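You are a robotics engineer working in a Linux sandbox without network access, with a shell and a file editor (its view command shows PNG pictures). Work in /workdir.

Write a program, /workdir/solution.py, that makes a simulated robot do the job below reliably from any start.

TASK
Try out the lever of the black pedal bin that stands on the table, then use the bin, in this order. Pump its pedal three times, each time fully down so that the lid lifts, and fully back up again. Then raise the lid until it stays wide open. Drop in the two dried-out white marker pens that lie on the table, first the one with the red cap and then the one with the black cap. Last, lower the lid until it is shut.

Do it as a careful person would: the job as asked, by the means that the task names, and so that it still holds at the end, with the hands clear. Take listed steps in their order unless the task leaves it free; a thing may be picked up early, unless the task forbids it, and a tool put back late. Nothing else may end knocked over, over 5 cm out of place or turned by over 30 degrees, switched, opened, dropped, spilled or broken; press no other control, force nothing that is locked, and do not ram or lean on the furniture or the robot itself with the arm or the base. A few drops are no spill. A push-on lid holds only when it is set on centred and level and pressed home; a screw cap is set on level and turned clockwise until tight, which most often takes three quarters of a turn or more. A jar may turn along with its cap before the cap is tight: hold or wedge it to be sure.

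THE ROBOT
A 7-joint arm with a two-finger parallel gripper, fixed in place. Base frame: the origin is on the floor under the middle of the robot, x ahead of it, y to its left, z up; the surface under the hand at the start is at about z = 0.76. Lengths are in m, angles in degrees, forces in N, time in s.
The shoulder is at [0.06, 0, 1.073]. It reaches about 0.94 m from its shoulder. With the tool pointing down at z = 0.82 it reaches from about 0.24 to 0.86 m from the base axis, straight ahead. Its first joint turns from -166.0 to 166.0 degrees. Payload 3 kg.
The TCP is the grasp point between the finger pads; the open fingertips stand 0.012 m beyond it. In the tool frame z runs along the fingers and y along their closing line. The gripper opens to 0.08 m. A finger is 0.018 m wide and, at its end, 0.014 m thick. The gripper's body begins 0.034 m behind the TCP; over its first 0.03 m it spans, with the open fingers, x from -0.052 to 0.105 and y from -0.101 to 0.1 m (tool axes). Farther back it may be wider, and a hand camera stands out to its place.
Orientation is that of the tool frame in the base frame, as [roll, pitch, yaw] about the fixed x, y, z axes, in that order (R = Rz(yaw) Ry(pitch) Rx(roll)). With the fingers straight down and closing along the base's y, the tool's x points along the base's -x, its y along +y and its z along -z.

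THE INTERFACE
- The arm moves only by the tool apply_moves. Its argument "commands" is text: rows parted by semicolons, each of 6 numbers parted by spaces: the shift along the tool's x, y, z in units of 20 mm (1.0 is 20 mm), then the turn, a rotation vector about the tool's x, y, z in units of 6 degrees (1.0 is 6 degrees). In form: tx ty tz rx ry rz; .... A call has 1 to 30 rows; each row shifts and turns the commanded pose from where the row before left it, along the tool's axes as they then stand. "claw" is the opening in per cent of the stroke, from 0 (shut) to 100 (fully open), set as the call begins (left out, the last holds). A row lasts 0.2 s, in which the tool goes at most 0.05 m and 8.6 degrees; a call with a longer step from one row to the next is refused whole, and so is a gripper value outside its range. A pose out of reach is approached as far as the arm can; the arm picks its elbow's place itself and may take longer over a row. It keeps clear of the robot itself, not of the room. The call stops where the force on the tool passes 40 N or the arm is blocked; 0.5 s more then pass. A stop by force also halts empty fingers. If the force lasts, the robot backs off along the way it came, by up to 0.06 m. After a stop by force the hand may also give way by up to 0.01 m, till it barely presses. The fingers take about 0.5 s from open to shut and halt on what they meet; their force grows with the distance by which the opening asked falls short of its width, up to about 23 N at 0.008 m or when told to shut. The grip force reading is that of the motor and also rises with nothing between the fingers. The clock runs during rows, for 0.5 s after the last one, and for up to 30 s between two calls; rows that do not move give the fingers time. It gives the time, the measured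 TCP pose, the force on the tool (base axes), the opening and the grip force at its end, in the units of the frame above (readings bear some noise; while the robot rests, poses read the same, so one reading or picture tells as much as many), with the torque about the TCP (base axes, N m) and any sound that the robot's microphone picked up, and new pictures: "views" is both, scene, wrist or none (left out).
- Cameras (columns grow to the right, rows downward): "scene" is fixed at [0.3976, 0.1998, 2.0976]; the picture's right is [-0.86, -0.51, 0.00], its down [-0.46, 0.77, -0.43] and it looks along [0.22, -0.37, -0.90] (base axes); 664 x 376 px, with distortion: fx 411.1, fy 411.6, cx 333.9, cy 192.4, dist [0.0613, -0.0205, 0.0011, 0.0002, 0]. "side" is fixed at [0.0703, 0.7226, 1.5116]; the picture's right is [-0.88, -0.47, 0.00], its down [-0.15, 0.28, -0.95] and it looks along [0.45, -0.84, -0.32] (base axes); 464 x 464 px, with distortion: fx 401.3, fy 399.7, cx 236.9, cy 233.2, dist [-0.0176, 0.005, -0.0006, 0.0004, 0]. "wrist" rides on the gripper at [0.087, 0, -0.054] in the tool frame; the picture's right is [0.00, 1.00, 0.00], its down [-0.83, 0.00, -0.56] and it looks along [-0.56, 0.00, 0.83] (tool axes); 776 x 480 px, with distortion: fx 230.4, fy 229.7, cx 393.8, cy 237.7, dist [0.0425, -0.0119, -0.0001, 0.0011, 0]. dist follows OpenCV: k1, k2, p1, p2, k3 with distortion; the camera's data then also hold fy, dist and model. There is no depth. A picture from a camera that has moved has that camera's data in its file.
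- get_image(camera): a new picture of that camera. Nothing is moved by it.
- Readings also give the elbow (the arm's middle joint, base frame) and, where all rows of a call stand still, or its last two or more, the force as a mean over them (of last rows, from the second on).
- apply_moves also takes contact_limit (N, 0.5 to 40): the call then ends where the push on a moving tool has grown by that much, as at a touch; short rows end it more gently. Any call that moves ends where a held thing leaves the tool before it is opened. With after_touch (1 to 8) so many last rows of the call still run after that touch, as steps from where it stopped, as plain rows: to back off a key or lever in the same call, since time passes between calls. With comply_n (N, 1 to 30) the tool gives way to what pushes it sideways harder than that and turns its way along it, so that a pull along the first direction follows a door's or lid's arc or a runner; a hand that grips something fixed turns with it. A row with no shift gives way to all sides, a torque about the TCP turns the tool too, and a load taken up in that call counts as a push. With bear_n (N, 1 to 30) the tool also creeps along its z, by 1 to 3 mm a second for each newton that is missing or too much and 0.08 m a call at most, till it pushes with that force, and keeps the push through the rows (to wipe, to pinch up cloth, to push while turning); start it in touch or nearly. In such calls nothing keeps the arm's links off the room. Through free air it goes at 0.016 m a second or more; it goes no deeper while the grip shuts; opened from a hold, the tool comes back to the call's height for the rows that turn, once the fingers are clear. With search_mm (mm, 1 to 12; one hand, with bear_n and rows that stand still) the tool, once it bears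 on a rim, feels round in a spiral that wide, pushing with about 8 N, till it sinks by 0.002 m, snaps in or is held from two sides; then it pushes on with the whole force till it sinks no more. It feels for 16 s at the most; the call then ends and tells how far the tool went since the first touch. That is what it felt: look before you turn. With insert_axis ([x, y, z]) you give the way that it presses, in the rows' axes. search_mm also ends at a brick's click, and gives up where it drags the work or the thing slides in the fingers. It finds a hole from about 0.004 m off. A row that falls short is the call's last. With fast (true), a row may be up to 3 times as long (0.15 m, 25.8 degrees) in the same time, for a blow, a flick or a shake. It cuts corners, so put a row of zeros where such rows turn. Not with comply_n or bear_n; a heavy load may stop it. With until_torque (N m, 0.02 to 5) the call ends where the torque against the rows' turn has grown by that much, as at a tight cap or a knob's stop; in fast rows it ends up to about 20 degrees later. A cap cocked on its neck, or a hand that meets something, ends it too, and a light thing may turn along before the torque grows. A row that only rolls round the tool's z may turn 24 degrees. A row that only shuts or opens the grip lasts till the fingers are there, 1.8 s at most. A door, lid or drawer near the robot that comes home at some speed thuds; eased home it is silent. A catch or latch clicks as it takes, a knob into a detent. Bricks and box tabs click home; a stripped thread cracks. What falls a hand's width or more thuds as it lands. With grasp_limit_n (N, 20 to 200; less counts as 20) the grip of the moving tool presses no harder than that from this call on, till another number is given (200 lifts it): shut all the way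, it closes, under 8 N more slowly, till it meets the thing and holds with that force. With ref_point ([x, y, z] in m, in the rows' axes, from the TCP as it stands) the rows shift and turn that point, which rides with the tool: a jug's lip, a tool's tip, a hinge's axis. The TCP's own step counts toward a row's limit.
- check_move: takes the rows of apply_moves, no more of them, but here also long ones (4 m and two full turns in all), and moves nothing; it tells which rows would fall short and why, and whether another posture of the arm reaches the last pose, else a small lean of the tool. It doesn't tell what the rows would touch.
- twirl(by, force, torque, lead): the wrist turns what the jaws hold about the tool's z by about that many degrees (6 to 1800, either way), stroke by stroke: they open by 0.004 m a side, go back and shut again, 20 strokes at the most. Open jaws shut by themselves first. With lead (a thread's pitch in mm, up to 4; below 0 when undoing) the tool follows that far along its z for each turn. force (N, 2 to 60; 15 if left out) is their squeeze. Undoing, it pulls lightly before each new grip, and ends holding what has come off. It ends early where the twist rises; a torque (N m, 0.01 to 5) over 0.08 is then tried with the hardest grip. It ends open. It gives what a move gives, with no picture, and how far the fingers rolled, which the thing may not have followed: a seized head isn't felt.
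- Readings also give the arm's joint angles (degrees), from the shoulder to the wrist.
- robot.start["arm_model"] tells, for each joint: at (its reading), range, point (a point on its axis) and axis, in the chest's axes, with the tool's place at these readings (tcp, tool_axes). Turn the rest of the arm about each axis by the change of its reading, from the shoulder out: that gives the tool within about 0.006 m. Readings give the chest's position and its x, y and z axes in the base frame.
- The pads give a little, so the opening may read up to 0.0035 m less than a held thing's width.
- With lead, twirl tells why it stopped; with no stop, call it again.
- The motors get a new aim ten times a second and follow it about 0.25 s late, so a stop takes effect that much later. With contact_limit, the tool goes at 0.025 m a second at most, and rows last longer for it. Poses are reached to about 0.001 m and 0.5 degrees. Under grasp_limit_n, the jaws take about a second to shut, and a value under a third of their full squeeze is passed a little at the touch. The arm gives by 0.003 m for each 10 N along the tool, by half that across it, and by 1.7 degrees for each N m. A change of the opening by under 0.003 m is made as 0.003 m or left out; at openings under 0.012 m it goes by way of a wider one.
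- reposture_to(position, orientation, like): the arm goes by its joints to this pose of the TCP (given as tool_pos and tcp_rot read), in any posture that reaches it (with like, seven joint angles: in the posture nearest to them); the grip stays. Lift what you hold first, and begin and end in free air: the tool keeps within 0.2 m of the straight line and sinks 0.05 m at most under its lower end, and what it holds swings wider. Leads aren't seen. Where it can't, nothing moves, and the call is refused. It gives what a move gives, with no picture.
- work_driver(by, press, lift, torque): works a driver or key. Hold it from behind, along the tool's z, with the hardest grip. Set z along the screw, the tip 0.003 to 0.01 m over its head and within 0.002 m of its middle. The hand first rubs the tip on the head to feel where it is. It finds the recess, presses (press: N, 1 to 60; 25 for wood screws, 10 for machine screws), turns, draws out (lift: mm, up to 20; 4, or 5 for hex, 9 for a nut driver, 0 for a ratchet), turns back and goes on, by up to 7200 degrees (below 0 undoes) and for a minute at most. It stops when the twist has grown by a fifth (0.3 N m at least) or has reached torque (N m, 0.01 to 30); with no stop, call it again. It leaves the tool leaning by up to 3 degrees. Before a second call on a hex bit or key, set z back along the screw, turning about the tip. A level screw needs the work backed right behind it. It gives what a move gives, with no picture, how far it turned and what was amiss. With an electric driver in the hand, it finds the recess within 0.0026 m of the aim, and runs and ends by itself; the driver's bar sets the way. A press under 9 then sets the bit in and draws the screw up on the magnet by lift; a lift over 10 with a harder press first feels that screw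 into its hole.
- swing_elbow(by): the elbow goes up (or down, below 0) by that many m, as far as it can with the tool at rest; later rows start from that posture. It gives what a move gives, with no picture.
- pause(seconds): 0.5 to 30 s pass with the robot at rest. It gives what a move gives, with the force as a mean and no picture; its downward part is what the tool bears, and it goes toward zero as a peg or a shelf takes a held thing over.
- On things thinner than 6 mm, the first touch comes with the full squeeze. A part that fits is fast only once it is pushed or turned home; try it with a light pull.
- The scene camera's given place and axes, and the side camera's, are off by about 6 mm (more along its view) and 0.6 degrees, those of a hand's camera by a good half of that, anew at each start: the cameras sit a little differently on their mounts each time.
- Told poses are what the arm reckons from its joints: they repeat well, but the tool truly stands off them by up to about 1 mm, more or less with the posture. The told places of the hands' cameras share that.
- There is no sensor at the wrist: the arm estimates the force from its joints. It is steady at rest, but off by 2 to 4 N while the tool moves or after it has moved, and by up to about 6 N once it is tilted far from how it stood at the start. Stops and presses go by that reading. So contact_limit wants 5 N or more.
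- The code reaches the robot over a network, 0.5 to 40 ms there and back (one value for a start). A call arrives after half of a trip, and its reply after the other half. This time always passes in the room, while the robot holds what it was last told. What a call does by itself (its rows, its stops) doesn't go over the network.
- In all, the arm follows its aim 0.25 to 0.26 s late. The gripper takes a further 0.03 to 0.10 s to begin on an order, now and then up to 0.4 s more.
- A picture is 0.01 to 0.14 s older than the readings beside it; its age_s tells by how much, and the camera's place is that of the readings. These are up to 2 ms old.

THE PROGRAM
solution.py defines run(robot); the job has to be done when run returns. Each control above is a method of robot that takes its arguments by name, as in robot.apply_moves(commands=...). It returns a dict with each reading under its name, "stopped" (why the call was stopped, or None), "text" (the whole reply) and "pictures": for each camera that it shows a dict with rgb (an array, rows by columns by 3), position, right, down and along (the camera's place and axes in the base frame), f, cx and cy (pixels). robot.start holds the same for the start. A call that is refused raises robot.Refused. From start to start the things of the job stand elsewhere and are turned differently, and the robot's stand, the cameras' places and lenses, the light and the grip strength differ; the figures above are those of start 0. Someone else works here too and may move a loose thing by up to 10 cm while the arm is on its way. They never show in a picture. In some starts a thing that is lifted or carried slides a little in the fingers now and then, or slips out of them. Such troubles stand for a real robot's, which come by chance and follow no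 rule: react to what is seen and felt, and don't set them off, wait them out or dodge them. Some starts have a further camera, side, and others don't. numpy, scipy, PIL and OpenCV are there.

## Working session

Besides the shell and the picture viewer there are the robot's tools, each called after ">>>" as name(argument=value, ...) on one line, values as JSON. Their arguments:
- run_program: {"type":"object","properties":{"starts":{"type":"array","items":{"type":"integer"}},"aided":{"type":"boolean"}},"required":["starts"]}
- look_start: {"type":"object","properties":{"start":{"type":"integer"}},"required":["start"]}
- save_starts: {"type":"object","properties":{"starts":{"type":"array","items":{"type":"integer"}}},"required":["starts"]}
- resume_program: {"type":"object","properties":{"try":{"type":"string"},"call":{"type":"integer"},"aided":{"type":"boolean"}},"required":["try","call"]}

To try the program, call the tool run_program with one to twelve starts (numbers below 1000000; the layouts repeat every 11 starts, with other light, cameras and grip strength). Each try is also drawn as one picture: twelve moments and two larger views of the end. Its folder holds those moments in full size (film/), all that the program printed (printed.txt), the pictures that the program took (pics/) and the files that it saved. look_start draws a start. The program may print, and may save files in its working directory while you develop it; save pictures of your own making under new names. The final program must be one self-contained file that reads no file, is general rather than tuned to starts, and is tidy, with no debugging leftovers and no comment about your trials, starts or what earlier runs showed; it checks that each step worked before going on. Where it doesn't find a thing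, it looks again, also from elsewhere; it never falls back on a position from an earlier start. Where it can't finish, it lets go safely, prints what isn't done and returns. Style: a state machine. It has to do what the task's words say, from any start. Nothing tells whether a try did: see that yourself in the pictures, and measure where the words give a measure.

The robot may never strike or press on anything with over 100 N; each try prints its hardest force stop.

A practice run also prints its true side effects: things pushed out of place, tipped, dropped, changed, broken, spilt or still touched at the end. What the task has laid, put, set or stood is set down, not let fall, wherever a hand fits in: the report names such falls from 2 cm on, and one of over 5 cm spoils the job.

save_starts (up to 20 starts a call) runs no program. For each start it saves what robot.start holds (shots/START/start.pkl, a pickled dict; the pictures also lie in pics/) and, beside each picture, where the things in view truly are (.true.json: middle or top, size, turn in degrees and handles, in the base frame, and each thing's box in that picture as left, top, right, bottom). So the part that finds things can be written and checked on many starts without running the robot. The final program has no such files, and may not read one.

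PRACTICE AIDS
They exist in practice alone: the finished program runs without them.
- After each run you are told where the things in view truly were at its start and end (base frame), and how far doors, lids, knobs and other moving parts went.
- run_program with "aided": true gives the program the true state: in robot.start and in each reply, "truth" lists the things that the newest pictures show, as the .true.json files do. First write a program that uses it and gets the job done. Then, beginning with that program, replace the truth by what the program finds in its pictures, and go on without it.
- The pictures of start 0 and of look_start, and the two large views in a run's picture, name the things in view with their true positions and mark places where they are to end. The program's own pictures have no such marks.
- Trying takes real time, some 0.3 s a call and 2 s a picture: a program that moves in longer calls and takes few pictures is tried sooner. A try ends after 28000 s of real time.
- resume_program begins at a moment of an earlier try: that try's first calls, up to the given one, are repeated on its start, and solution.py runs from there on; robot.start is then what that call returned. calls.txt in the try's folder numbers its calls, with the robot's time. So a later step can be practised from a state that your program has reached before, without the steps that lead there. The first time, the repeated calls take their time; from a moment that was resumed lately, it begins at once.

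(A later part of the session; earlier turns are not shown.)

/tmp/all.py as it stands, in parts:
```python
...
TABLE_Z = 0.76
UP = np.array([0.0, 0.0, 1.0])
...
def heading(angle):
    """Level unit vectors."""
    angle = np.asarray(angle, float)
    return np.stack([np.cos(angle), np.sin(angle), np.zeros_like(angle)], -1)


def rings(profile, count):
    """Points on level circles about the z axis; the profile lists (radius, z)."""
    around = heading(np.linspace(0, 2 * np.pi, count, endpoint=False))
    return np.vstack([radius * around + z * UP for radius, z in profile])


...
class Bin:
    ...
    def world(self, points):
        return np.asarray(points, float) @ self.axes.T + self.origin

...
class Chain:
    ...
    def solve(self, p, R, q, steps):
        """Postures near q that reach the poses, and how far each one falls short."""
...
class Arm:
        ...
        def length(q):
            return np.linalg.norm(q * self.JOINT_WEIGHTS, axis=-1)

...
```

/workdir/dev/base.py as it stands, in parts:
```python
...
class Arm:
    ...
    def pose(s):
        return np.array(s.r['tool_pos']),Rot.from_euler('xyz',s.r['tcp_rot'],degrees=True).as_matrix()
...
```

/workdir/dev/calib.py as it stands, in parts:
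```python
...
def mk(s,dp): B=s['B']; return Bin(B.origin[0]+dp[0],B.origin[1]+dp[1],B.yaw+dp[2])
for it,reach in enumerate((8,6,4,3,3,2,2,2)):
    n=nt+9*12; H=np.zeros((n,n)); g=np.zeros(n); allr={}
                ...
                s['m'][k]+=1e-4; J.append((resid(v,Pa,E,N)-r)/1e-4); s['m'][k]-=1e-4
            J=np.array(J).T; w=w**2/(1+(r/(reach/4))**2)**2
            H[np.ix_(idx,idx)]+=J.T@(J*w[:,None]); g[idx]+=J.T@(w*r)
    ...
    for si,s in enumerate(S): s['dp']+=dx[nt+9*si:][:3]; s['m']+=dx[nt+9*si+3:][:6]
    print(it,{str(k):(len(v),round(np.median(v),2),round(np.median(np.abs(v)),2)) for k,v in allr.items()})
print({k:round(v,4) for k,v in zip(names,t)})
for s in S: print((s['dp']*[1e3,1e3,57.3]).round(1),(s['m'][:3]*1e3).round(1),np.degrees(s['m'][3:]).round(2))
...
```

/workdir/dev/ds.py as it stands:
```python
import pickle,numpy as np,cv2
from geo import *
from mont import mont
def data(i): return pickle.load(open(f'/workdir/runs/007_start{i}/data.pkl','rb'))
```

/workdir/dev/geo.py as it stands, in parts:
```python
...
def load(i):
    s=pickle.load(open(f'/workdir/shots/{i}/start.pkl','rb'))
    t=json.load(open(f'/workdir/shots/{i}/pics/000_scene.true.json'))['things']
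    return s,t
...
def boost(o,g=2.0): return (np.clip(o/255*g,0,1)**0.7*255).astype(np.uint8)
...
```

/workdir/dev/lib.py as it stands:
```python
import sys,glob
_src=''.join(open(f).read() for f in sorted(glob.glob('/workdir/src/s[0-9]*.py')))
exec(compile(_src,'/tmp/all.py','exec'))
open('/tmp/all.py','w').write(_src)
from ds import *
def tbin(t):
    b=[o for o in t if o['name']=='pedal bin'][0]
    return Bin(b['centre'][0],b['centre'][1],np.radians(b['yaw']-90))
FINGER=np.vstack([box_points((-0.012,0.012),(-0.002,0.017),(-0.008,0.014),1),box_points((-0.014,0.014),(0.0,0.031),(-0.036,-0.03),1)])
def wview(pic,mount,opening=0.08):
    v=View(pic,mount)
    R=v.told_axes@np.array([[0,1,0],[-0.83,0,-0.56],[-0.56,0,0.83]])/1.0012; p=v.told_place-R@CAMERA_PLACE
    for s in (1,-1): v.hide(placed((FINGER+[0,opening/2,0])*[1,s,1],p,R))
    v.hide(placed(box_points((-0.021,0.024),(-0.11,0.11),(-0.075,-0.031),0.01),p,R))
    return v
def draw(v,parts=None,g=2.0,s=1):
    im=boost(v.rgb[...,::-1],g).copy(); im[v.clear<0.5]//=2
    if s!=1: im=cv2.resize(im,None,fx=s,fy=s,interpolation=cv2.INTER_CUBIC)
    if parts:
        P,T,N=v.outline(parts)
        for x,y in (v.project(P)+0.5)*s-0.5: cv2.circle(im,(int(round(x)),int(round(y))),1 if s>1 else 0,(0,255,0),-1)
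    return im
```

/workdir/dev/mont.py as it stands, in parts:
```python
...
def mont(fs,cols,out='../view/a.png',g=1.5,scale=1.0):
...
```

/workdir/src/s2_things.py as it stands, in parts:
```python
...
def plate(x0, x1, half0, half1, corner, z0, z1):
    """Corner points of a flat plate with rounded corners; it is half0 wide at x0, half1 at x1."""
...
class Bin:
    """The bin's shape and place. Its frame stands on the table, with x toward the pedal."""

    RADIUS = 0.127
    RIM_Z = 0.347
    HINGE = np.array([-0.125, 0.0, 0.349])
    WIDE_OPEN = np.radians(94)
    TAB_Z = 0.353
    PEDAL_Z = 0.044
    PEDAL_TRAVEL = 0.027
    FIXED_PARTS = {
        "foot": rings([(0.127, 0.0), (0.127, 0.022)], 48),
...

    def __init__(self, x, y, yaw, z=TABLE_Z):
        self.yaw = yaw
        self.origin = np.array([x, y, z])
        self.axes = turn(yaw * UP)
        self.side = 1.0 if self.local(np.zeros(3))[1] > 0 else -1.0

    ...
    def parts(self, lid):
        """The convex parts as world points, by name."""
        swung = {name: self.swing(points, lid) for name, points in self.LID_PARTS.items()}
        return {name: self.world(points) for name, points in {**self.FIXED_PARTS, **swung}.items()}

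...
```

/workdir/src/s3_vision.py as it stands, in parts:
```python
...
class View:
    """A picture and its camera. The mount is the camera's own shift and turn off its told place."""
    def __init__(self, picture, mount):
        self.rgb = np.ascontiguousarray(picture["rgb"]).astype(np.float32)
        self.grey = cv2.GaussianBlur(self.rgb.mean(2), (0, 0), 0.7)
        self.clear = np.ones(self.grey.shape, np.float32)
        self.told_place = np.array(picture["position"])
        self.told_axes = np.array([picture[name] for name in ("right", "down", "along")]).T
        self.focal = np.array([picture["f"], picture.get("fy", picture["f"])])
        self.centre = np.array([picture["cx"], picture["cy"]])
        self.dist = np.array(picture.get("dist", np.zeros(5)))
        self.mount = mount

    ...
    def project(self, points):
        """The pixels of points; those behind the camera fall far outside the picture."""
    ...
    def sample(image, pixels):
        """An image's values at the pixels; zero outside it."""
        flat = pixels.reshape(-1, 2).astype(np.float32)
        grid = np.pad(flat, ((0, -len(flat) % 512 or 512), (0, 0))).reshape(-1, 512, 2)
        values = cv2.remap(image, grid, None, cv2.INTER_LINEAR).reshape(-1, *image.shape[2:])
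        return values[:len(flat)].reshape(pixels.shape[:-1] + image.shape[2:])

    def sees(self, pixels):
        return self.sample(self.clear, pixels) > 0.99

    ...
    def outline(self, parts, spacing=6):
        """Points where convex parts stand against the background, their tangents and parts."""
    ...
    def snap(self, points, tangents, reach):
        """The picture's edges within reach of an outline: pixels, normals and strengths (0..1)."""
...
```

View /workdir/view/a.png

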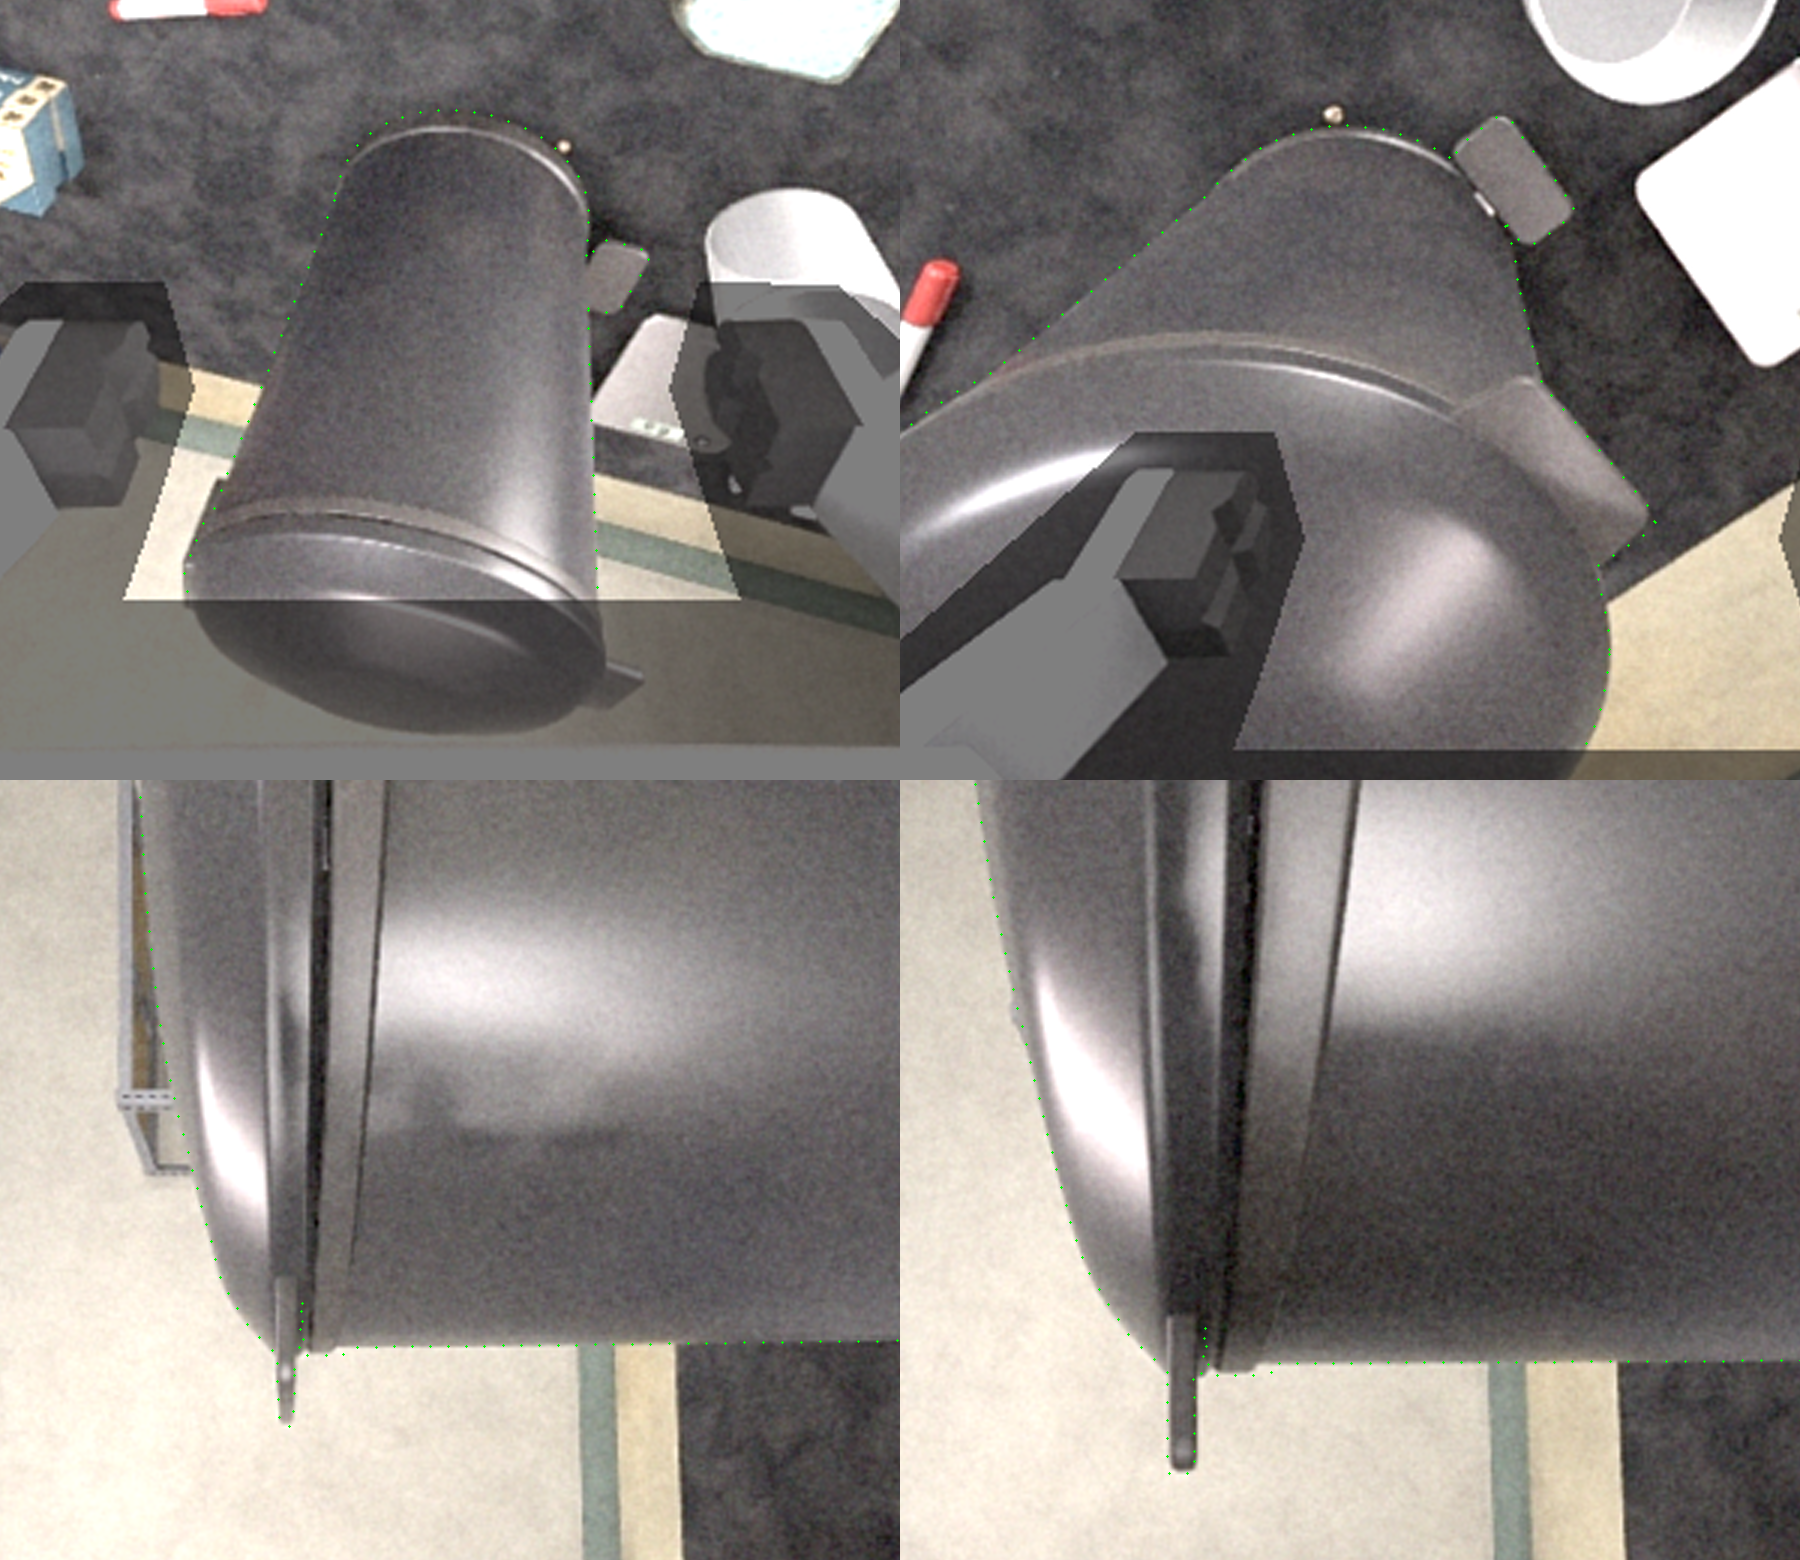

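```bash
cd /workdir/dev && sed -i 's/(8,6,4,3,3,2,2,2)/(8,8,6,6,5,4,4,3,3,3,3,3,2,2,2,2)/; s|w=w\*\*2/(1+(r/(reach/4))\*\*2)\*\*2|w=w**2/(1+(r/(reach/3))**2)*(np.abs(J).max(1)<5000)|; s/round(np.median(v),2),round(np.median(np.abs(v)),2)/float(round(np.median(v),2)),float(round(np.median(np.abs(v)),2))/; s/{k:round(v,4)/{k:float(round(v,4))/' calib.py && python3 calib.py | tail -16
```

```text
13 {'lid': (3667, -0.03, 0.33), 'foot': (1923, -0.05, 0.62), 'band': (547, -0.02, 0.53), 'wall': (5888, -0.01, 0.3), 'pedal': (1984, -0.02, 0.33), 'tab': (888, -0.01, 0.27)}
14 {'lid': (3654, -0.03, 0.34), 'foot': (1917, -0.04, 0.61), 'band': (531, -0.04, 0.51), 'wall': (5894, -0.02, 0.3), 'pedal': (1984, -0.02, 0.33), 'tab': (888, -0.02, 0.27)}
15 {'lid': (3639, -0.03, 0.34), 'foot': (1913, -0.03, 0.61), 'band': (521, -0.05, 0.52), 'wall': (5900, -0.02, 0.3), 'pedal': (1992, -0.02, 0.33), 'tab': (887, -0.02, 0.27)}
{'foot_r': 0.1227, 'foot_z': 0.022, 'wall_r0': 0.1226, 'wall_r1': 0.1219, 'band_r': 0.1238, 'band_z0': 0.3367, 'band_z1': 0.3448, 'px0': 0.1279, 'px1': 0.1753, 'ph': 0.0458, 'pz0': 0.0372, 'pz1': 0.0425, 'pc': 0.01, 'lid_r': 0.125, 'lid_z0': 0.3482, 'lid_z1': 0.3553, 'l1': 0.365, 'l2': 0.373, 'l3': 0.3778, 'l4': 0.3866, 'l5': 0.388, 'tx1': 0.1447, 'th0': 0.0388, 'th1': 0.035, 'tz0': 0.3503, 'tz1': 0.3549, 'tc': 0.0056}
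[ 0.1  0.2 -0. ] [ 1.8 -3.9 -5.9] [-0.    0.05 -0.23]
[-0.1  0.3  0. ] [-0.   0.5  2.6] [ 0.04 -0.03  0.36]
[-0.3 -0.7 -0. ] [-0.8  4.4 -2.3] [0.01 0.07 0.26]
[-0.  -0.1  0. ] [-2.6  0.   0.2] [-0.22  0.21  0.74]
[ 0.2  0.5 -0. ] [ 1.3 -2.4  2.2] [-0.45  0.09 -0.29]
[-0.1  0.1  0. ] [-1.8  1.9 -5.8] [-0.12  0.26 -0.16]
[-0.2 -0.1  0. ] [-1.3  0.8 -1.8] [-0.35  0.3   0.17]
[-0.2 -0.2 -0. ] [ 1.  -0.2 -0.7] [-0.44 -0.08  0.03]
[-0.1 -0.3  0. ] [ 3.1 -0.6 -2.3] [-0.16  0.15  0.29]
[-0.4  0.5  0. ] [ 0.8 -1.5 -2.3] [-0.38  0.31  0.06]
[ 0.5  0.5 -0. ] [-0.4 -3.5 -7.2] [-0.35 -0.36  0.01]
[ 0.2 -0.4 -0. ] [-1.2  0.5  3.7] [ 0.09 -0.15  0.12]
```

View /workdir/view/a.png

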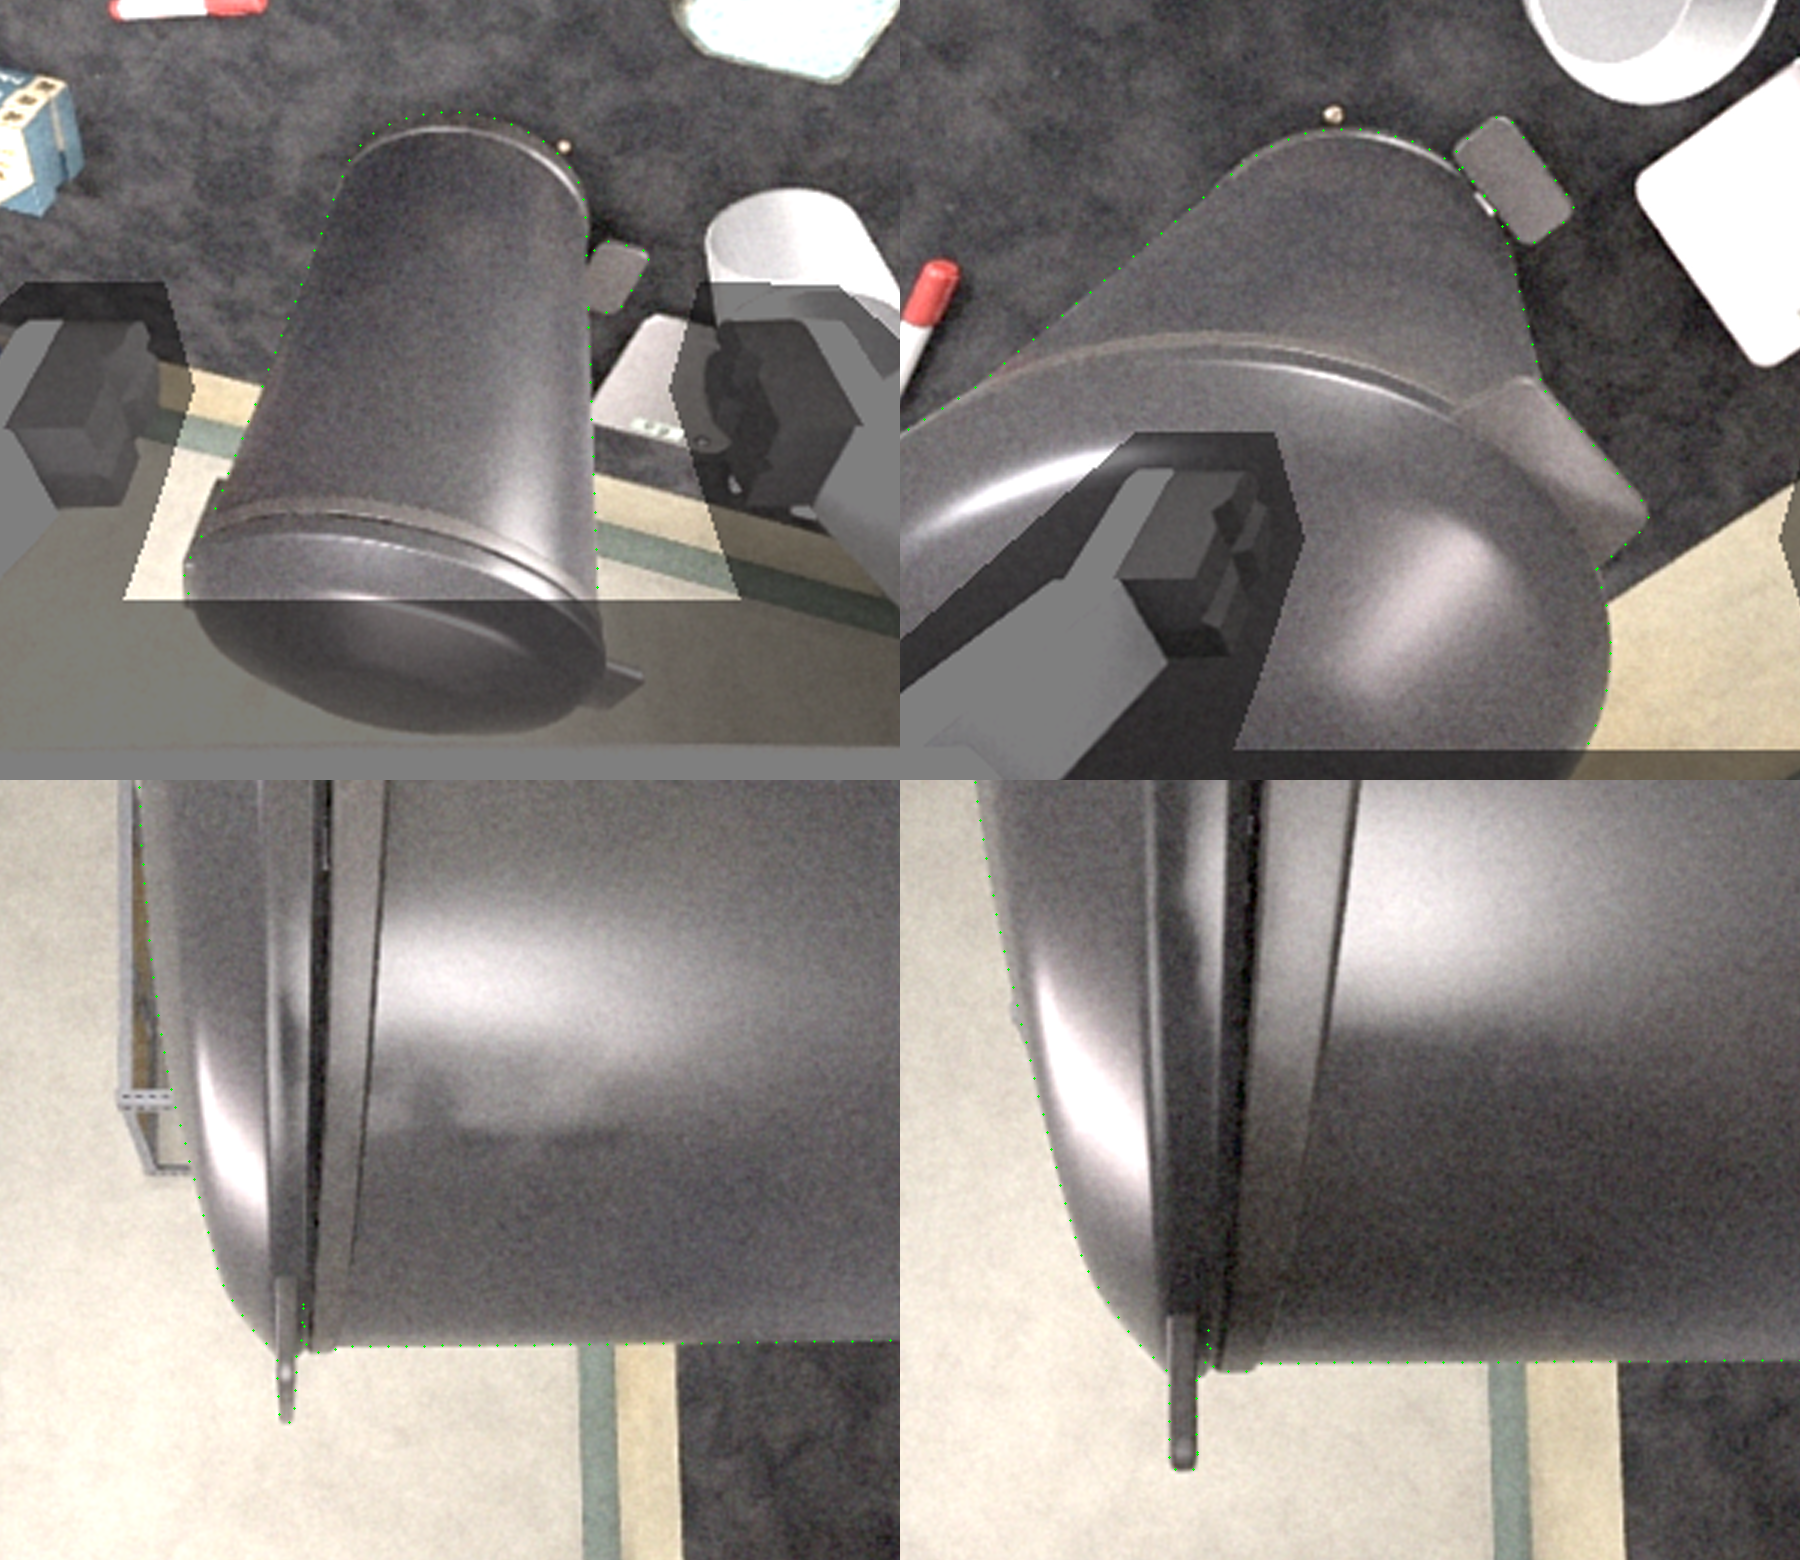

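```bash
cd /workdir && python3 - <<'E'
s=open('src/s2_things.py').read()
a=s.index('    RADIUS = 0.127'); b=s.index('    def __init__(self, x, y, yaw')
s=s[:a]+'''    RADIUS = 0.125
    RIM_Z = 0.347
    HINGE = np.array([-0.125, 0.0, 0.349])
    WIDE_OPEN = np.radians(94)
    TAB_Z = 0.3527
    PEDAL_Z = 0.043
    PEDAL_TRAVEL = 0.027
    FIXED_PARTS = {
        "body": rings([(0.123, 0.0), (0.1225, 0.02), (0.122, 0.34)], 72),
        "band": rings([(0.124, 0.3365), (0.124, 0.346)], 72),
        "pedal": plate(0.128, 0.175, 0.046, 0.046, 0.01, 0.037, PEDAL_Z),
    }
    LID_PARTS = {
        "lid": rings([(0.123, 0.346), (0.125, 0.349), (0.125, 0.3555), (0.115, 0.365),
                      (0.103, 0.373), (0.085, 0.378), (0.05, 0.3865), (0.02, 0.388)], 72),
        "tab": plate(0.11, 0.145, 0.039, 0.035, 0.005, 0.3505, 0.355),
    }

'''+s[b:]
s=s.replace('''    def __init__(self, x, y, yaw, z=TABLE_Z):
        self.yaw = yaw
        self.origin = np.array([x, y, z])''','''    def __init__(self, x, y, yaw):
        self.pose = np.array([x, y, yaw])
        self.origin = np.array([x, y, TABLE_Z])''')
open('src/s2_things.py','w').write(s)
s=open('src/s3_vision.py').read()
s+='''
    def support(self, parts, only=None):
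        """For each point of the parts' outline, how plainly the picture has an edge there."""
        points, tangents, names = self.outline(parts, spacing=4)
        keep = np.isin(names, only or list(parts))
        pixels, along, across = self.across(points[keep], tangents[keep])
        slopes = self.sample(self.slopes, pixels)
        return np.sum(slopes * across, -1) ** 2 - np.sum(slopes * along, -1) ** 2


def slopes_of(grey, blur):
    """The gradient of a grey image, scaled so that any plain edge has about unit length."""
    grey = cv2.GaussianBlur(grey, (0, 0), blur)
    slopes = np.stack(np.gradient(grey)[::-1], -1)
    floor = (0.5 + 0.02 * grey[..., None]) / blur
    return slopes / np.sqrt(np.sum(slopes ** 2, -1, keepdims=True) + floor ** 2)


def level_grid(low, high, step, z):
    """A level grid of points whose rows run along y and whose columns run along x."""
    x, y = np.meshgrid(np.arange(low[0], high[0], step), np.arange(low[1], high[1], step))
    return np.stack([x, y, np.full_like(x, z)], -1)


def bin_spots(views, count=4):
    """The likeliest places of the bin: where the pictures show a dark disc as wide as its top."""
    step, span = 0.004, 36
    grid = level_grid((0.1, -1.0), (1.2, 1.0), step, TABLE_Z + Bin.TAB_Z)
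    x, y = np.meshgrid(*[np.arange(-span, span + 1) * step] * 2)
    ring = np.exp(-((np.hypot(x, y) - Bin.RADIUS) / step) ** 2)
    ring = ring / ring.sum() * np.exp(2j * np.arctan2(y, x))
    disc = np.hypot(x, y) < Bin.RADIUS - 0.01
    total = 0.0
    for view in views:
        pixels = view.project(grid)
        grey, seen = view.sample(view.grey, pixels), view.sees(pixels)
        slopes = slopes_of(grey, 1.0) * ndimage.binary_erosion(seen, iterations=3)[..., None]
        edges = (slopes[..., 0] + 1j * slopes[..., 1]) ** 2
        round_edge = cv2.filter2D(edges.real, -1, ring.real) + cv2.filter2D(edges.imag, -1, ring.imag)
        bright = cv2.filter2D(1.0 * (seen & (grey > 110)), -1, disc / disc.sum())
        total += ndimage.maximum_filter(round_edge, 7) + 0.2 * round_edge - bright
    peaks = total == ndimage.maximum_filter(total, 15)
    return grid[peaks][np.argsort(-total[peaks])[:count], :2]


def bin_yaw(spot, lid, views):
    """The turn of a bin at this spot that best explains the edges of its pedal, tab and lid."""
    yaws = np.radians(np.arange(0, 360, 3))
    only = ["pedal", "tab"] + ["lid"] * (lid > 0.1)
    sums = [sum(view.support(Bin(*spot, yaw).parts(lid), only).sum() for view in views)
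            for yaw in yaws]
    return yaws[np.argmax(ndimage.gaussian_filter1d(sums, 1, mode="wrap"))]


def fit_bin(bin, lid, views, reaches, mount=None, only=None):
    """The bin moved till its outline lies on the pictures' edges, sought within so many pixels.

    A mount that is given is that of all the views, and is fitted too.
    """
    spread = np.array([0.05, 0.05, 0.3] + [0.003] * 3 + [0.005] * 3)[:3 if mount is None else 9]
    for reach in reaches:
        slopes, misses, weights = [], [], []
        for view in views:
            points, tangents, names = view.outline(bin.parts(lid), spacing=4)
            keep = np.isin(names, only or names)
            points = points[keep]
            edges, across, strength = view.snap(points, tangents[keep], reach)
            pixels, ray = view.project(points), points - view.place
            effect = np.stack([np.sum((view.project(points + 1e-5 * axis) - pixels) * across, 1)
                               for axis in np.eye(3)], 1) / 1e-5
            slopes.append(np.c_[effect[:, :2], np.cross(points - bin.origin, effect)[:, 2],
                                -effect @ view.told_axes, np.cross(effect, ray) @ view.told_axes])
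            misses.append(np.sum((edges - pixels) * across, 1))
            weights.append(strength ** 2)
        slopes, misses = np.vstack(slopes)[:, :len(spread)], np.concatenate(misses)
        off = np.zeros(3) if mount is None else np.r_[0, 0, 0, mount]
        step = np.zeros(len(spread))
        for _ in range(8):
            weight = np.concatenate(weights) / (1 + (3 * (misses - slopes @ step) / reach) ** 2)
            step = np.linalg.solve((slopes.T * weight) @ slopes + np.diag(spread ** -2),
                                   slopes.T @ (weight * misses) - off / spread ** 2)
        bin = Bin(*bin.pose + step[:3])
        if mount is not None:
            mount += step[3:]
    return bin


def bin_support(bin, lid, views):
    """How plainly the pictures show the bin's outline: near 0 where there is none, 1 at most."""
    return np.concatenate([view.support(bin.parts(lid)) for view in views] + [np.zeros(30)]).mean()
'''
s=s.replace('''        self.clear = np.ones''','''        self.slopes = slopes_of(self.grey, 1.0)
        self.clear = np.ones''')
open('src/s3_vision.py','w').write(s)
E
cd dev && sed -i 's/box_points((-0.021,0.024),(-0.11,0.11),(-0.075,-0.031),0.01)/box_points((-0.021,0.021),(-0.11,0.11),(-0.075,-0.034),0.01)/' lib.py && cat > t1.py <<'E'
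from lib import *
import time
for i in [int(a) for a in sys.argv[1:]]:
    s,t=load(i); B=tbin(t); t0=time.time()
    V=[View(s['pictures']['scene'],np.zeros(6)),wview(s['pictures']['wrist'],np.zeros(6))]
    sp=bin_spots(V); t1=time.time()
    out=[]
    for p in sp[:3]:
        row=[]
        for v in V:
            b=fit_bin(Bin(*p,0),0,[v],(8,5,3),only=['body','band','lid']); row.append((b,bin_support(b,0,[v])))
        out.append(row)
    t2=time.time()
    ys=[np.degrees(bin_yaw(b.pose[:2],0,[v])-B.pose[2]).round() for (b,_),v in zip(out[0],V)]
    print(i,((sp[0]-B.pose[:2])*1e3).round(),[[round(float(x[1]),2) for x in r] for r in out],[((b.pose-B.pose)[:2]*1e3).round().tolist() for b,_ in out[0]],[float(y) for y in ys],round(t1-t0,1),round(t2-t1,1),round(time.time()-t2,1))
E
python3 t1.py $(seq 0 19)
```

```text
0 [ 2. -6.] [[0.4, 0.38], [-0.01, 0.01], [0.05, 0.06]] [[1.0, -10.0], [3.0, -3.0]] [0.0, 0.0] 0.1 0.1 0.6
1 [16. -2.] [[0.29, 0.36], [0.0, -0.07], [0.11, 0.05]] [[16.0, -9.0], [10.0, 1.0]] [360.0, 363.0] 0.1 0.1 0.6
2 [2. 6.] [[0.32, 0.3], [0.05, 0.06], [0.19, 0.07]] [[2.0, 15.0], [6.0, -2.0]] [0.0, 6.0] 0.1 0.1 0.6
3 [-10.   1.] [[0.42, 0.45], [0.04, 0.07], [0.08, 0.03]] [[-11.0, -7.0], [4.0, -5.0]] [0.0, 3.0] 0.1 0.1 0.7
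4 [-3.  4.] [[0.38, 0.45], [0.07, 0.17], [0.06, 0.1]] [[4.0, 1.0], [-6.0, 2.0]] [0.0, 0.0] 0.1 0.1 0.6
5 [-4. -2.] [[0.5, 0.47], [0.11, 0.03], [0.08, 0.0]] [[9.0, 3.0], [-7.0, -1.0]] [360.0, 360.0] 0.1 0.1 0.6
6 [4. 3.] [[0.42, 0.47], [0.11, 0.14], [0.11, 0.09]] [[9.0, 1.0], [-4.0, 2.0]] [0.0, 0.0] 0.1 0.1 0.6
7 [-10.   0.] [[0.36, 0.3], [0.08, 0.05], [-0.02, 0.1]] [[5.0, -8.0], [-3.0, 1.0]] [0.0, 3.0] 0.1 0.1 0.6
8 [-4.  3.] [[0.29, 0.3], [0.16, 0.06], [0.07, 0.04]] [[6.0, -0.0], [6.0, -7.0]] [0.0, 3.0] 0.1 0.1 0.6
9 [-20.  11.] [[0.42, 0.28], [0.09, 0.11], [0.11, 0.07]] [[-6.0, 24.0], [2.0, -1.0]] [0.0, 3.0] 0.1 0.1 0.6
10 [0. 3.] [[0.38, 0.36], [0.14, 0.12], [0.13, 0.07]] [[8.0, -7.0], [5.0, 9.0]] [0.0, 0.0] 0.1 0.1 0.6
11 [ 2. -6.] [[0.38, 0.39], [0.06, 0.02], [0.1, 0.11]] [[-2.0, -7.0], [5.0, 2.0]] [360.0, 360.0] 0.1 0.1 0.6
12 [-4. -2.] [[0.48, 0.39], [0.11, 0.05], [0.09, 0.07]] [[-6.0, -1.0], [-2.0, -6.0]] [0.0, 0.0] 0.1 0.1 0.6
13 [-2. -2.] [[0.34, 0.44], [0.11, 0.06], [0.05, 0.13]] [[12.0, 10.0], [-0.0, -15.0]] [0.0, 0.0] 0.1 0.1 0.6
14 [-2.  1.] [[0.35, 0.36], [0.08, 0.06], [0.1, 0.18]] [[-4.0, -3.0], [9.0, -3.0]] [0.0, 0.0] 0.1 0.1 0.6
15 [-7.  4.] [[0.4, 0.28], [0.1, 0.06], [0.09, 0.03]] [[5.0, -0.0], [2.0, 6.0]] [0.0, 6.0] 0.1 0.1 0.7
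16 [ 8. -6.] [[0.45, 0.37], [0.09, 0.04], [0.05, -0.04]] [[11.0, -6.0], [-1.0, -0.0]] [0.0, 0.0] 0.1 0.1 0.6
17 [-4.  7.] [[0.37, 0.43], [0.07, 0.07], [0.12, 0.0]] [[12.0, 15.0], [-2.0, -23.0]] [0.0, 3.0] 0.1 0.1 0.6
18 [  2. -12.] [[0.43, 0.47], [0.05, 0.2], [0.12, 0.08]] [[-3.0, 0.0], [-2.0, -6.0]] [0.0, 0.0] 0.1 0.1 0.7
19 [-8.  3.] [[0.4, 0.32], [0.12, 0.12], [0.1, 0.06]] [[-3.0, -0.0], [3.0, -5.0]] [0.0, 0.0] 0.1 0.1 0.6
```

```bash
cd /workdir/dev && cat > t2.py <<'E'
from lib import *
import time
M=pickle.load(open('mounts.pkl','rb'))
for i in range(12):
    d=data(i); B=tbin(d['truth']); m=np.zeros(6)
    S=View(d['start']['scene'],np.zeros(6)); W=wview(d['start']['wrist'],m)
    V=[wview(p,m,0.036 if k==5 else 0.08) for k,p in enumerate(d['views'])]
    sp=bin_spots([S,W])[0]
    b=fit_bin(Bin(*sp,0),0,[W],(8,5,3),only=['body','band','lid'])
    b=Bin(*b.pose[:2],bin_yaw(b.pose[:2],0,[S,W]))
    def e(b): dd=b.pose-B.pose; return '(%5.1f %5.1f %5.1f)'%(*(dd[:2]*1e3),(np.degrees(dd[2])+180)%360-180)
    row=[e(b)]; t0=time.time()
    for use in ([0],[0,1],[0,1,2],[0,1,2,3]):
        b=fit_bin(b,0,[W]+[V[k] for k in use],(10,6,4,3,2),m); row.append(e(b))
    print(i,*row,((m-M[i])[:3]*1e3).round(1),np.degrees(m-M[i])[3:].round(2),[round(float(bin_support(b,0,[v])),2) for v in V],round(time.time()-t0,1))
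E
python3 t2.py
```

```text
0 (  3.2  -3.2   0.0) (  7.9  -1.4  -1.0) (  4.6   3.2  -0.9) (  1.7   0.7   0.1) (  1.4  -0.2   0.0) [0.4 1.1 0.6] [-0.01 -0.04  0.12] [0.48, 0.48, 0.69, 0.44, 0.62, 0.65] 0.3
1 ( 10.4   0.7   0.0) ( -1.5   1.1   1.1) ( -0.8   1.9   0.4) ( -0.6   0.8   0.4) ( -0.9   0.5   0.4) [-1.1 -0.2 -0.9] [ 0.1   0.07 -0.18] [0.48, 0.54, 0.69, 0.4, 0.58, 0.6] 0.3
2 (  6.5  -2.4   6.0) (  5.7  -7.9   4.6) (  0.9  -0.8   1.1) ( -0.0  -0.3   0.1) ( -0.6  -1.5   0.0) [-0.5 -0.4  0.3] [-0.04  0.   -0.1 ] [0.43, 0.41, 0.66, 0.35, 0.69, 0.71] 0.4
3 (  3.5  -5.2   3.0) (  9.6  -8.5   2.6) (  1.8   1.0  -0.3) (  0.6  -1.2   0.3) (  0.6  -1.2   0.3) [0.2 0.7 0.5] [ 0.  -0.  -0.1] [0.47, 0.42, 0.7, 0.43, 0.72, 0.71] 0.4
4 ( -6.3   1.8   0.0) ( -3.4  -0.6  -0.0) ( -0.3  -0.0   0.3) ( -0.7   0.4   0.4) ( -0.9   0.5   0.3) [-0.6  0.9 -0.7] [ 0.12 -0.08  0.04] [0.43, 0.43, 0.71, 0.44, 0.66, 0.64] 0.3
5 ( -6.9  -1.1  -3.0) (  3.0  -0.3  -0.4) (  2.4   1.8  -0.3) ( -1.0  -0.3   0.3) ( -1.1  -0.8   0.2) [-1.  -0.7 -0.5] [0.03 0.06 0.02] [0.51, 0.45, 0.72, 0.4, 0.67, 0.69] 0.4
6 ( -4.0   1.9   0.0) (  0.8   0.5   0.1) (  1.4   1.0   0.2) (  0.1   0.6   0.4) ( -0.2   0.3   0.3) [ 0.9 -0.4 -0.7] [ 0.06 -0.13 -0.06] [0.49, 0.39, 0.7, 0.46, 0.65, 0.61] 0.3
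7 ( -3.5   0.9  -3.0) ( -0.5  -0.5   0.6) ( -0.6  -0.5   0.5) ( -1.2  -0.7   0.3) ( -1.4  -1.1   0.1) [-0.7  0.6 -0.4] [ 0.05 -0.05  0.01] [0.48, 0.39, 0.65, 0.44, 0.64, 0.57] 0.3
8 (  6.2  -7.0   3.0) (  5.4  -6.4   3.0) (  1.6  -1.7  -0.3) (  0.8  -2.0   0.2) (  0.3  -2.2   0.1) [0.1 1.3 0.3] [ 0.02 -0.06 -0.06] [0.5, 0.41, 0.66, 0.45, 0.62, 0.54] 0.3
9 (  1.9  -0.8  21.0) (  7.2  -3.5  21.9) (  1.0   6.6  18.0) ( -1.7   2.3  18.1) ( -2.1   1.5  18.1) [-0.4 -0.2 -2.1] [0.16 0.07 0.01] [0.35, 0.43, 0.53, 0.44, 0.5, 0.6] 0.3
10 (  5.2   9.2  -6.0) (  3.2   2.7   0.3) (  2.9   3.3   0.0) (  1.7   1.7   0.2) (  0.9   0.7   0.0) [-0.3  2.1  0.1] [0.22 0.03 0.2 ] [0.49, 0.42, 0.69, 0.41, 0.66, 0.64] 0.4
11 (  4.7   2.1   0.0) ( -1.3   1.9  -0.2) ( -0.8  -0.9  -0.8) (  0.3  -0.3   0.1) ( -0.5  -2.3  -0.0) [-2.2 -0.9 -0.4] [-0.02  0.08 -0.  ] [0.42, 0.49, 0.69, 0.47, 0.58, 0.57] 0.3
```

```bash
cd /workdir/dev && cat > t3.py <<'E'
from lib import *
M=pickle.load(open('mounts.pkl','rb'))
ims=[]
for i,k in ((0,0),(1,2),(4,0),(6,2),(9,3),(10,0)):
    d=data(i); B=tbin(d['truth']); v=wview(d['views'][k],M[i])
    g=B.world(level_grid((-0.3,0.15),(0.1,0.4),0.005,0)); px=v.project(g); ok=v.sees(px)
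    rgb=cv2.GaussianBlur(v.rgb,(0,0),1.0)
    c=np.median(v.sample(rgb,px)[ok],0); r=(rgb/c).max(2)
    print(i,k,c.round(),np.percentile(v.sample(r,px)[ok],[1,10,50,90,97]).round(2))
    im=boost(v.rgb[...,::-1],1.5).copy()
    im[r>1.45]=(255,100,0); im[r>1.7]=(0,200,0); im[r>2.0]=(0,220,255); im[r>2.6]=(255,255,255)
    ims.append(im)
mont(ims,2)
E
python3 t3.py
```

```text
0 0 [31. 33. 37.] [0.69 0.82 1.02 1.25 4.03]
1 2 [28. 26. 27.] [0.6  0.8  1.02 1.28 2.54]
4 0 [17. 17. 17.] [0.65 0.81 1.02 1.35 2.35]
6 2 [24. 23. 22.] [0.51 0.81 1.02 1.29 4.49]
9 3 [26. 26. 27.] [0.67 0.82 1.01 1.38 5.19]
10 0 [24. 25. 26.] [0.61 0.75 1.01 1.36 5.36]
```

View /workdir/view/a.png

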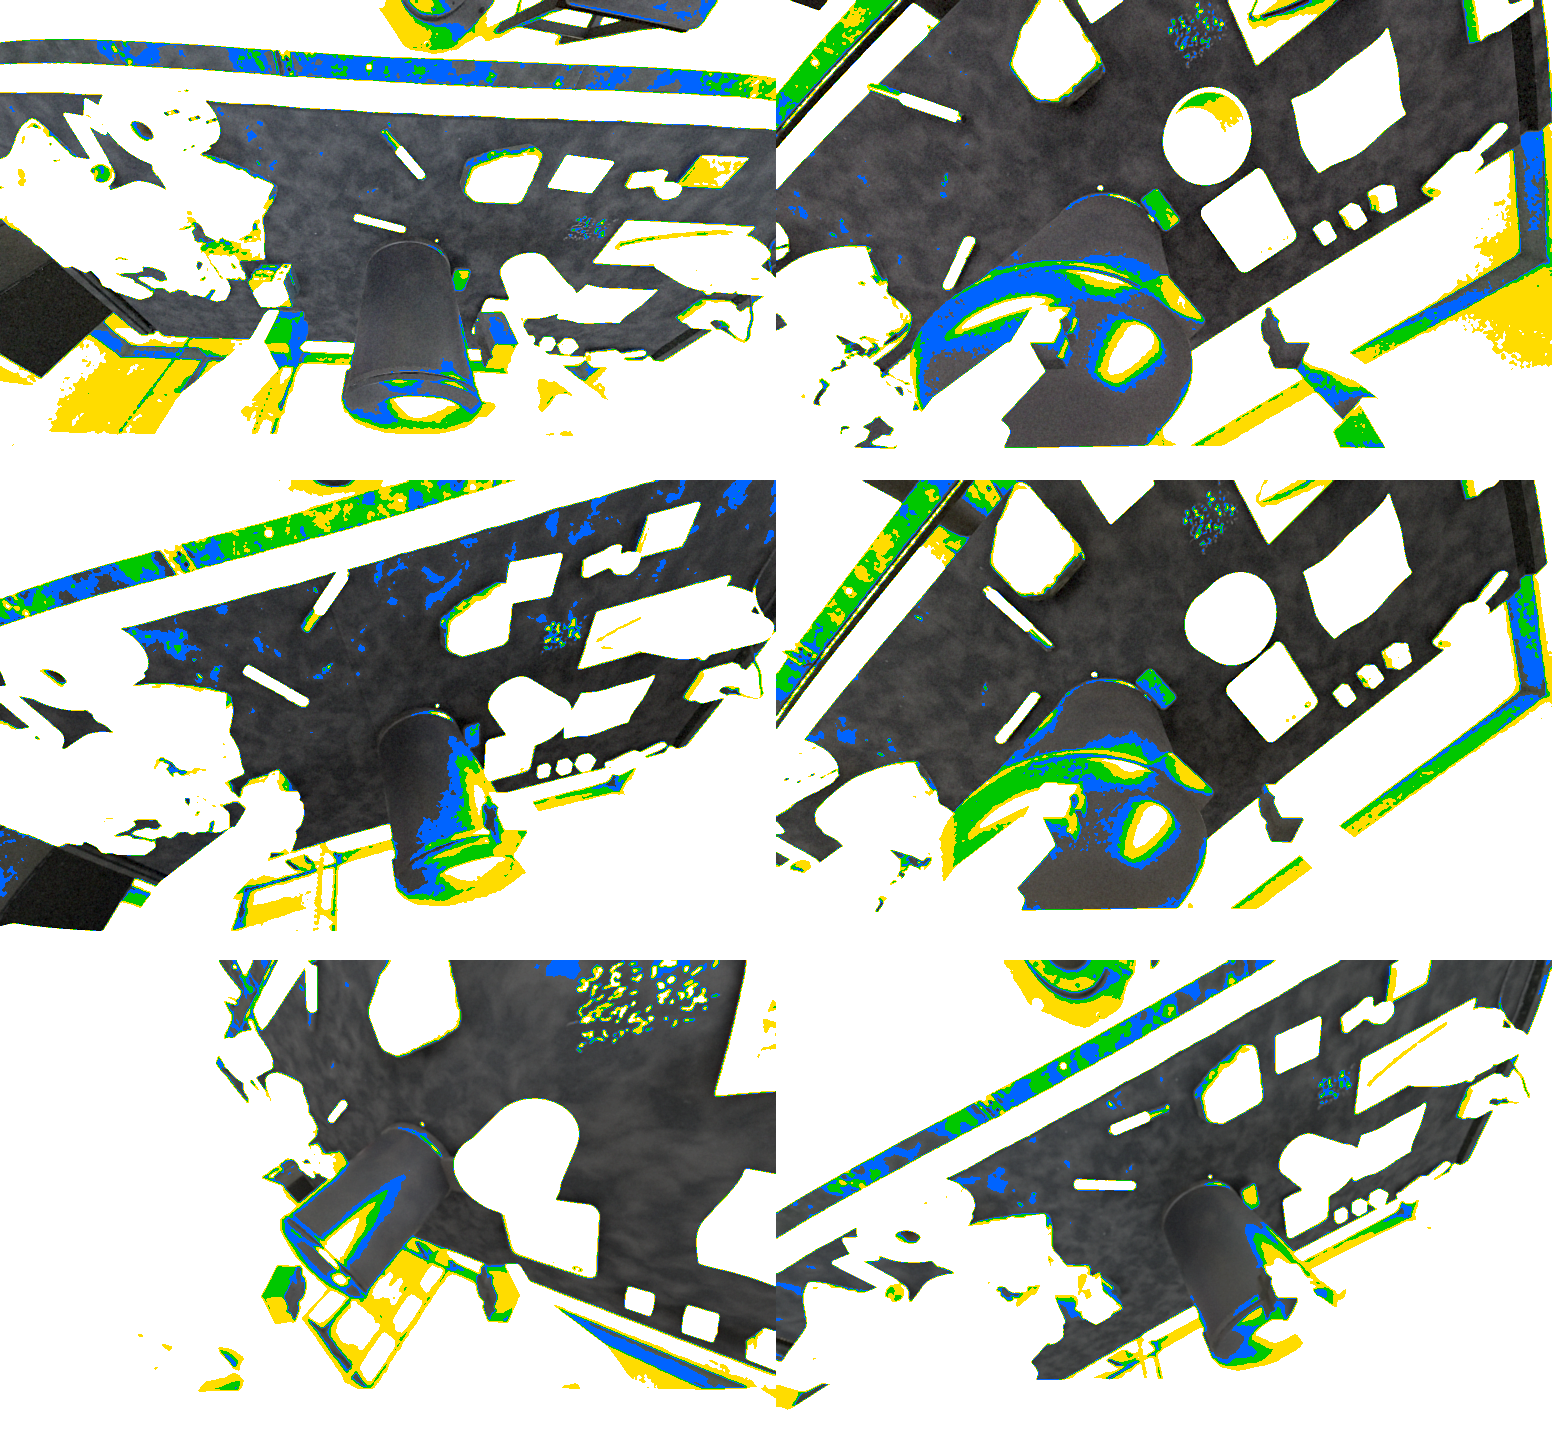

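```bash
cd /workdir/dev && cat > t4.py <<'E'
from lib import *
M=pickle.load(open('mounts.pkl','rb'))
ims=[]
for i in range(12):
    d=data(i)
    for o in d['truth']:
        if o['name']!='marker pen': continue
        ax=heading(np.radians(o['yaw'])); c=np.array(o['centre'])
        g=level_grid((-0.09,-0.03),(0.09,0.03),0.0007,0.0); P=c+g[...,:1]*ax+g[...,1:2]*np.cross(UP,ax)
        row=[]
        for k in (0,1,2):
            v=wview(d['views'][k],M[i]); im=boost(v.sample(v.rgb,v.project(P))[...,::-1],1.2).copy()
            for x in (-0.06,-0.04,-0.02,0,0.02,0.04,0.06): cv2.line(im,(int((x+0.09)/0.0007),0),(int((x+0.09)/0.0007),10 if x else 20),(0,255,0))
            cv2.line(im,(0,43),(8,43),(0,255,0)); ims.append(im)
mont(ims,6)
E
python3 t4.py
```

```text
(no output)
```

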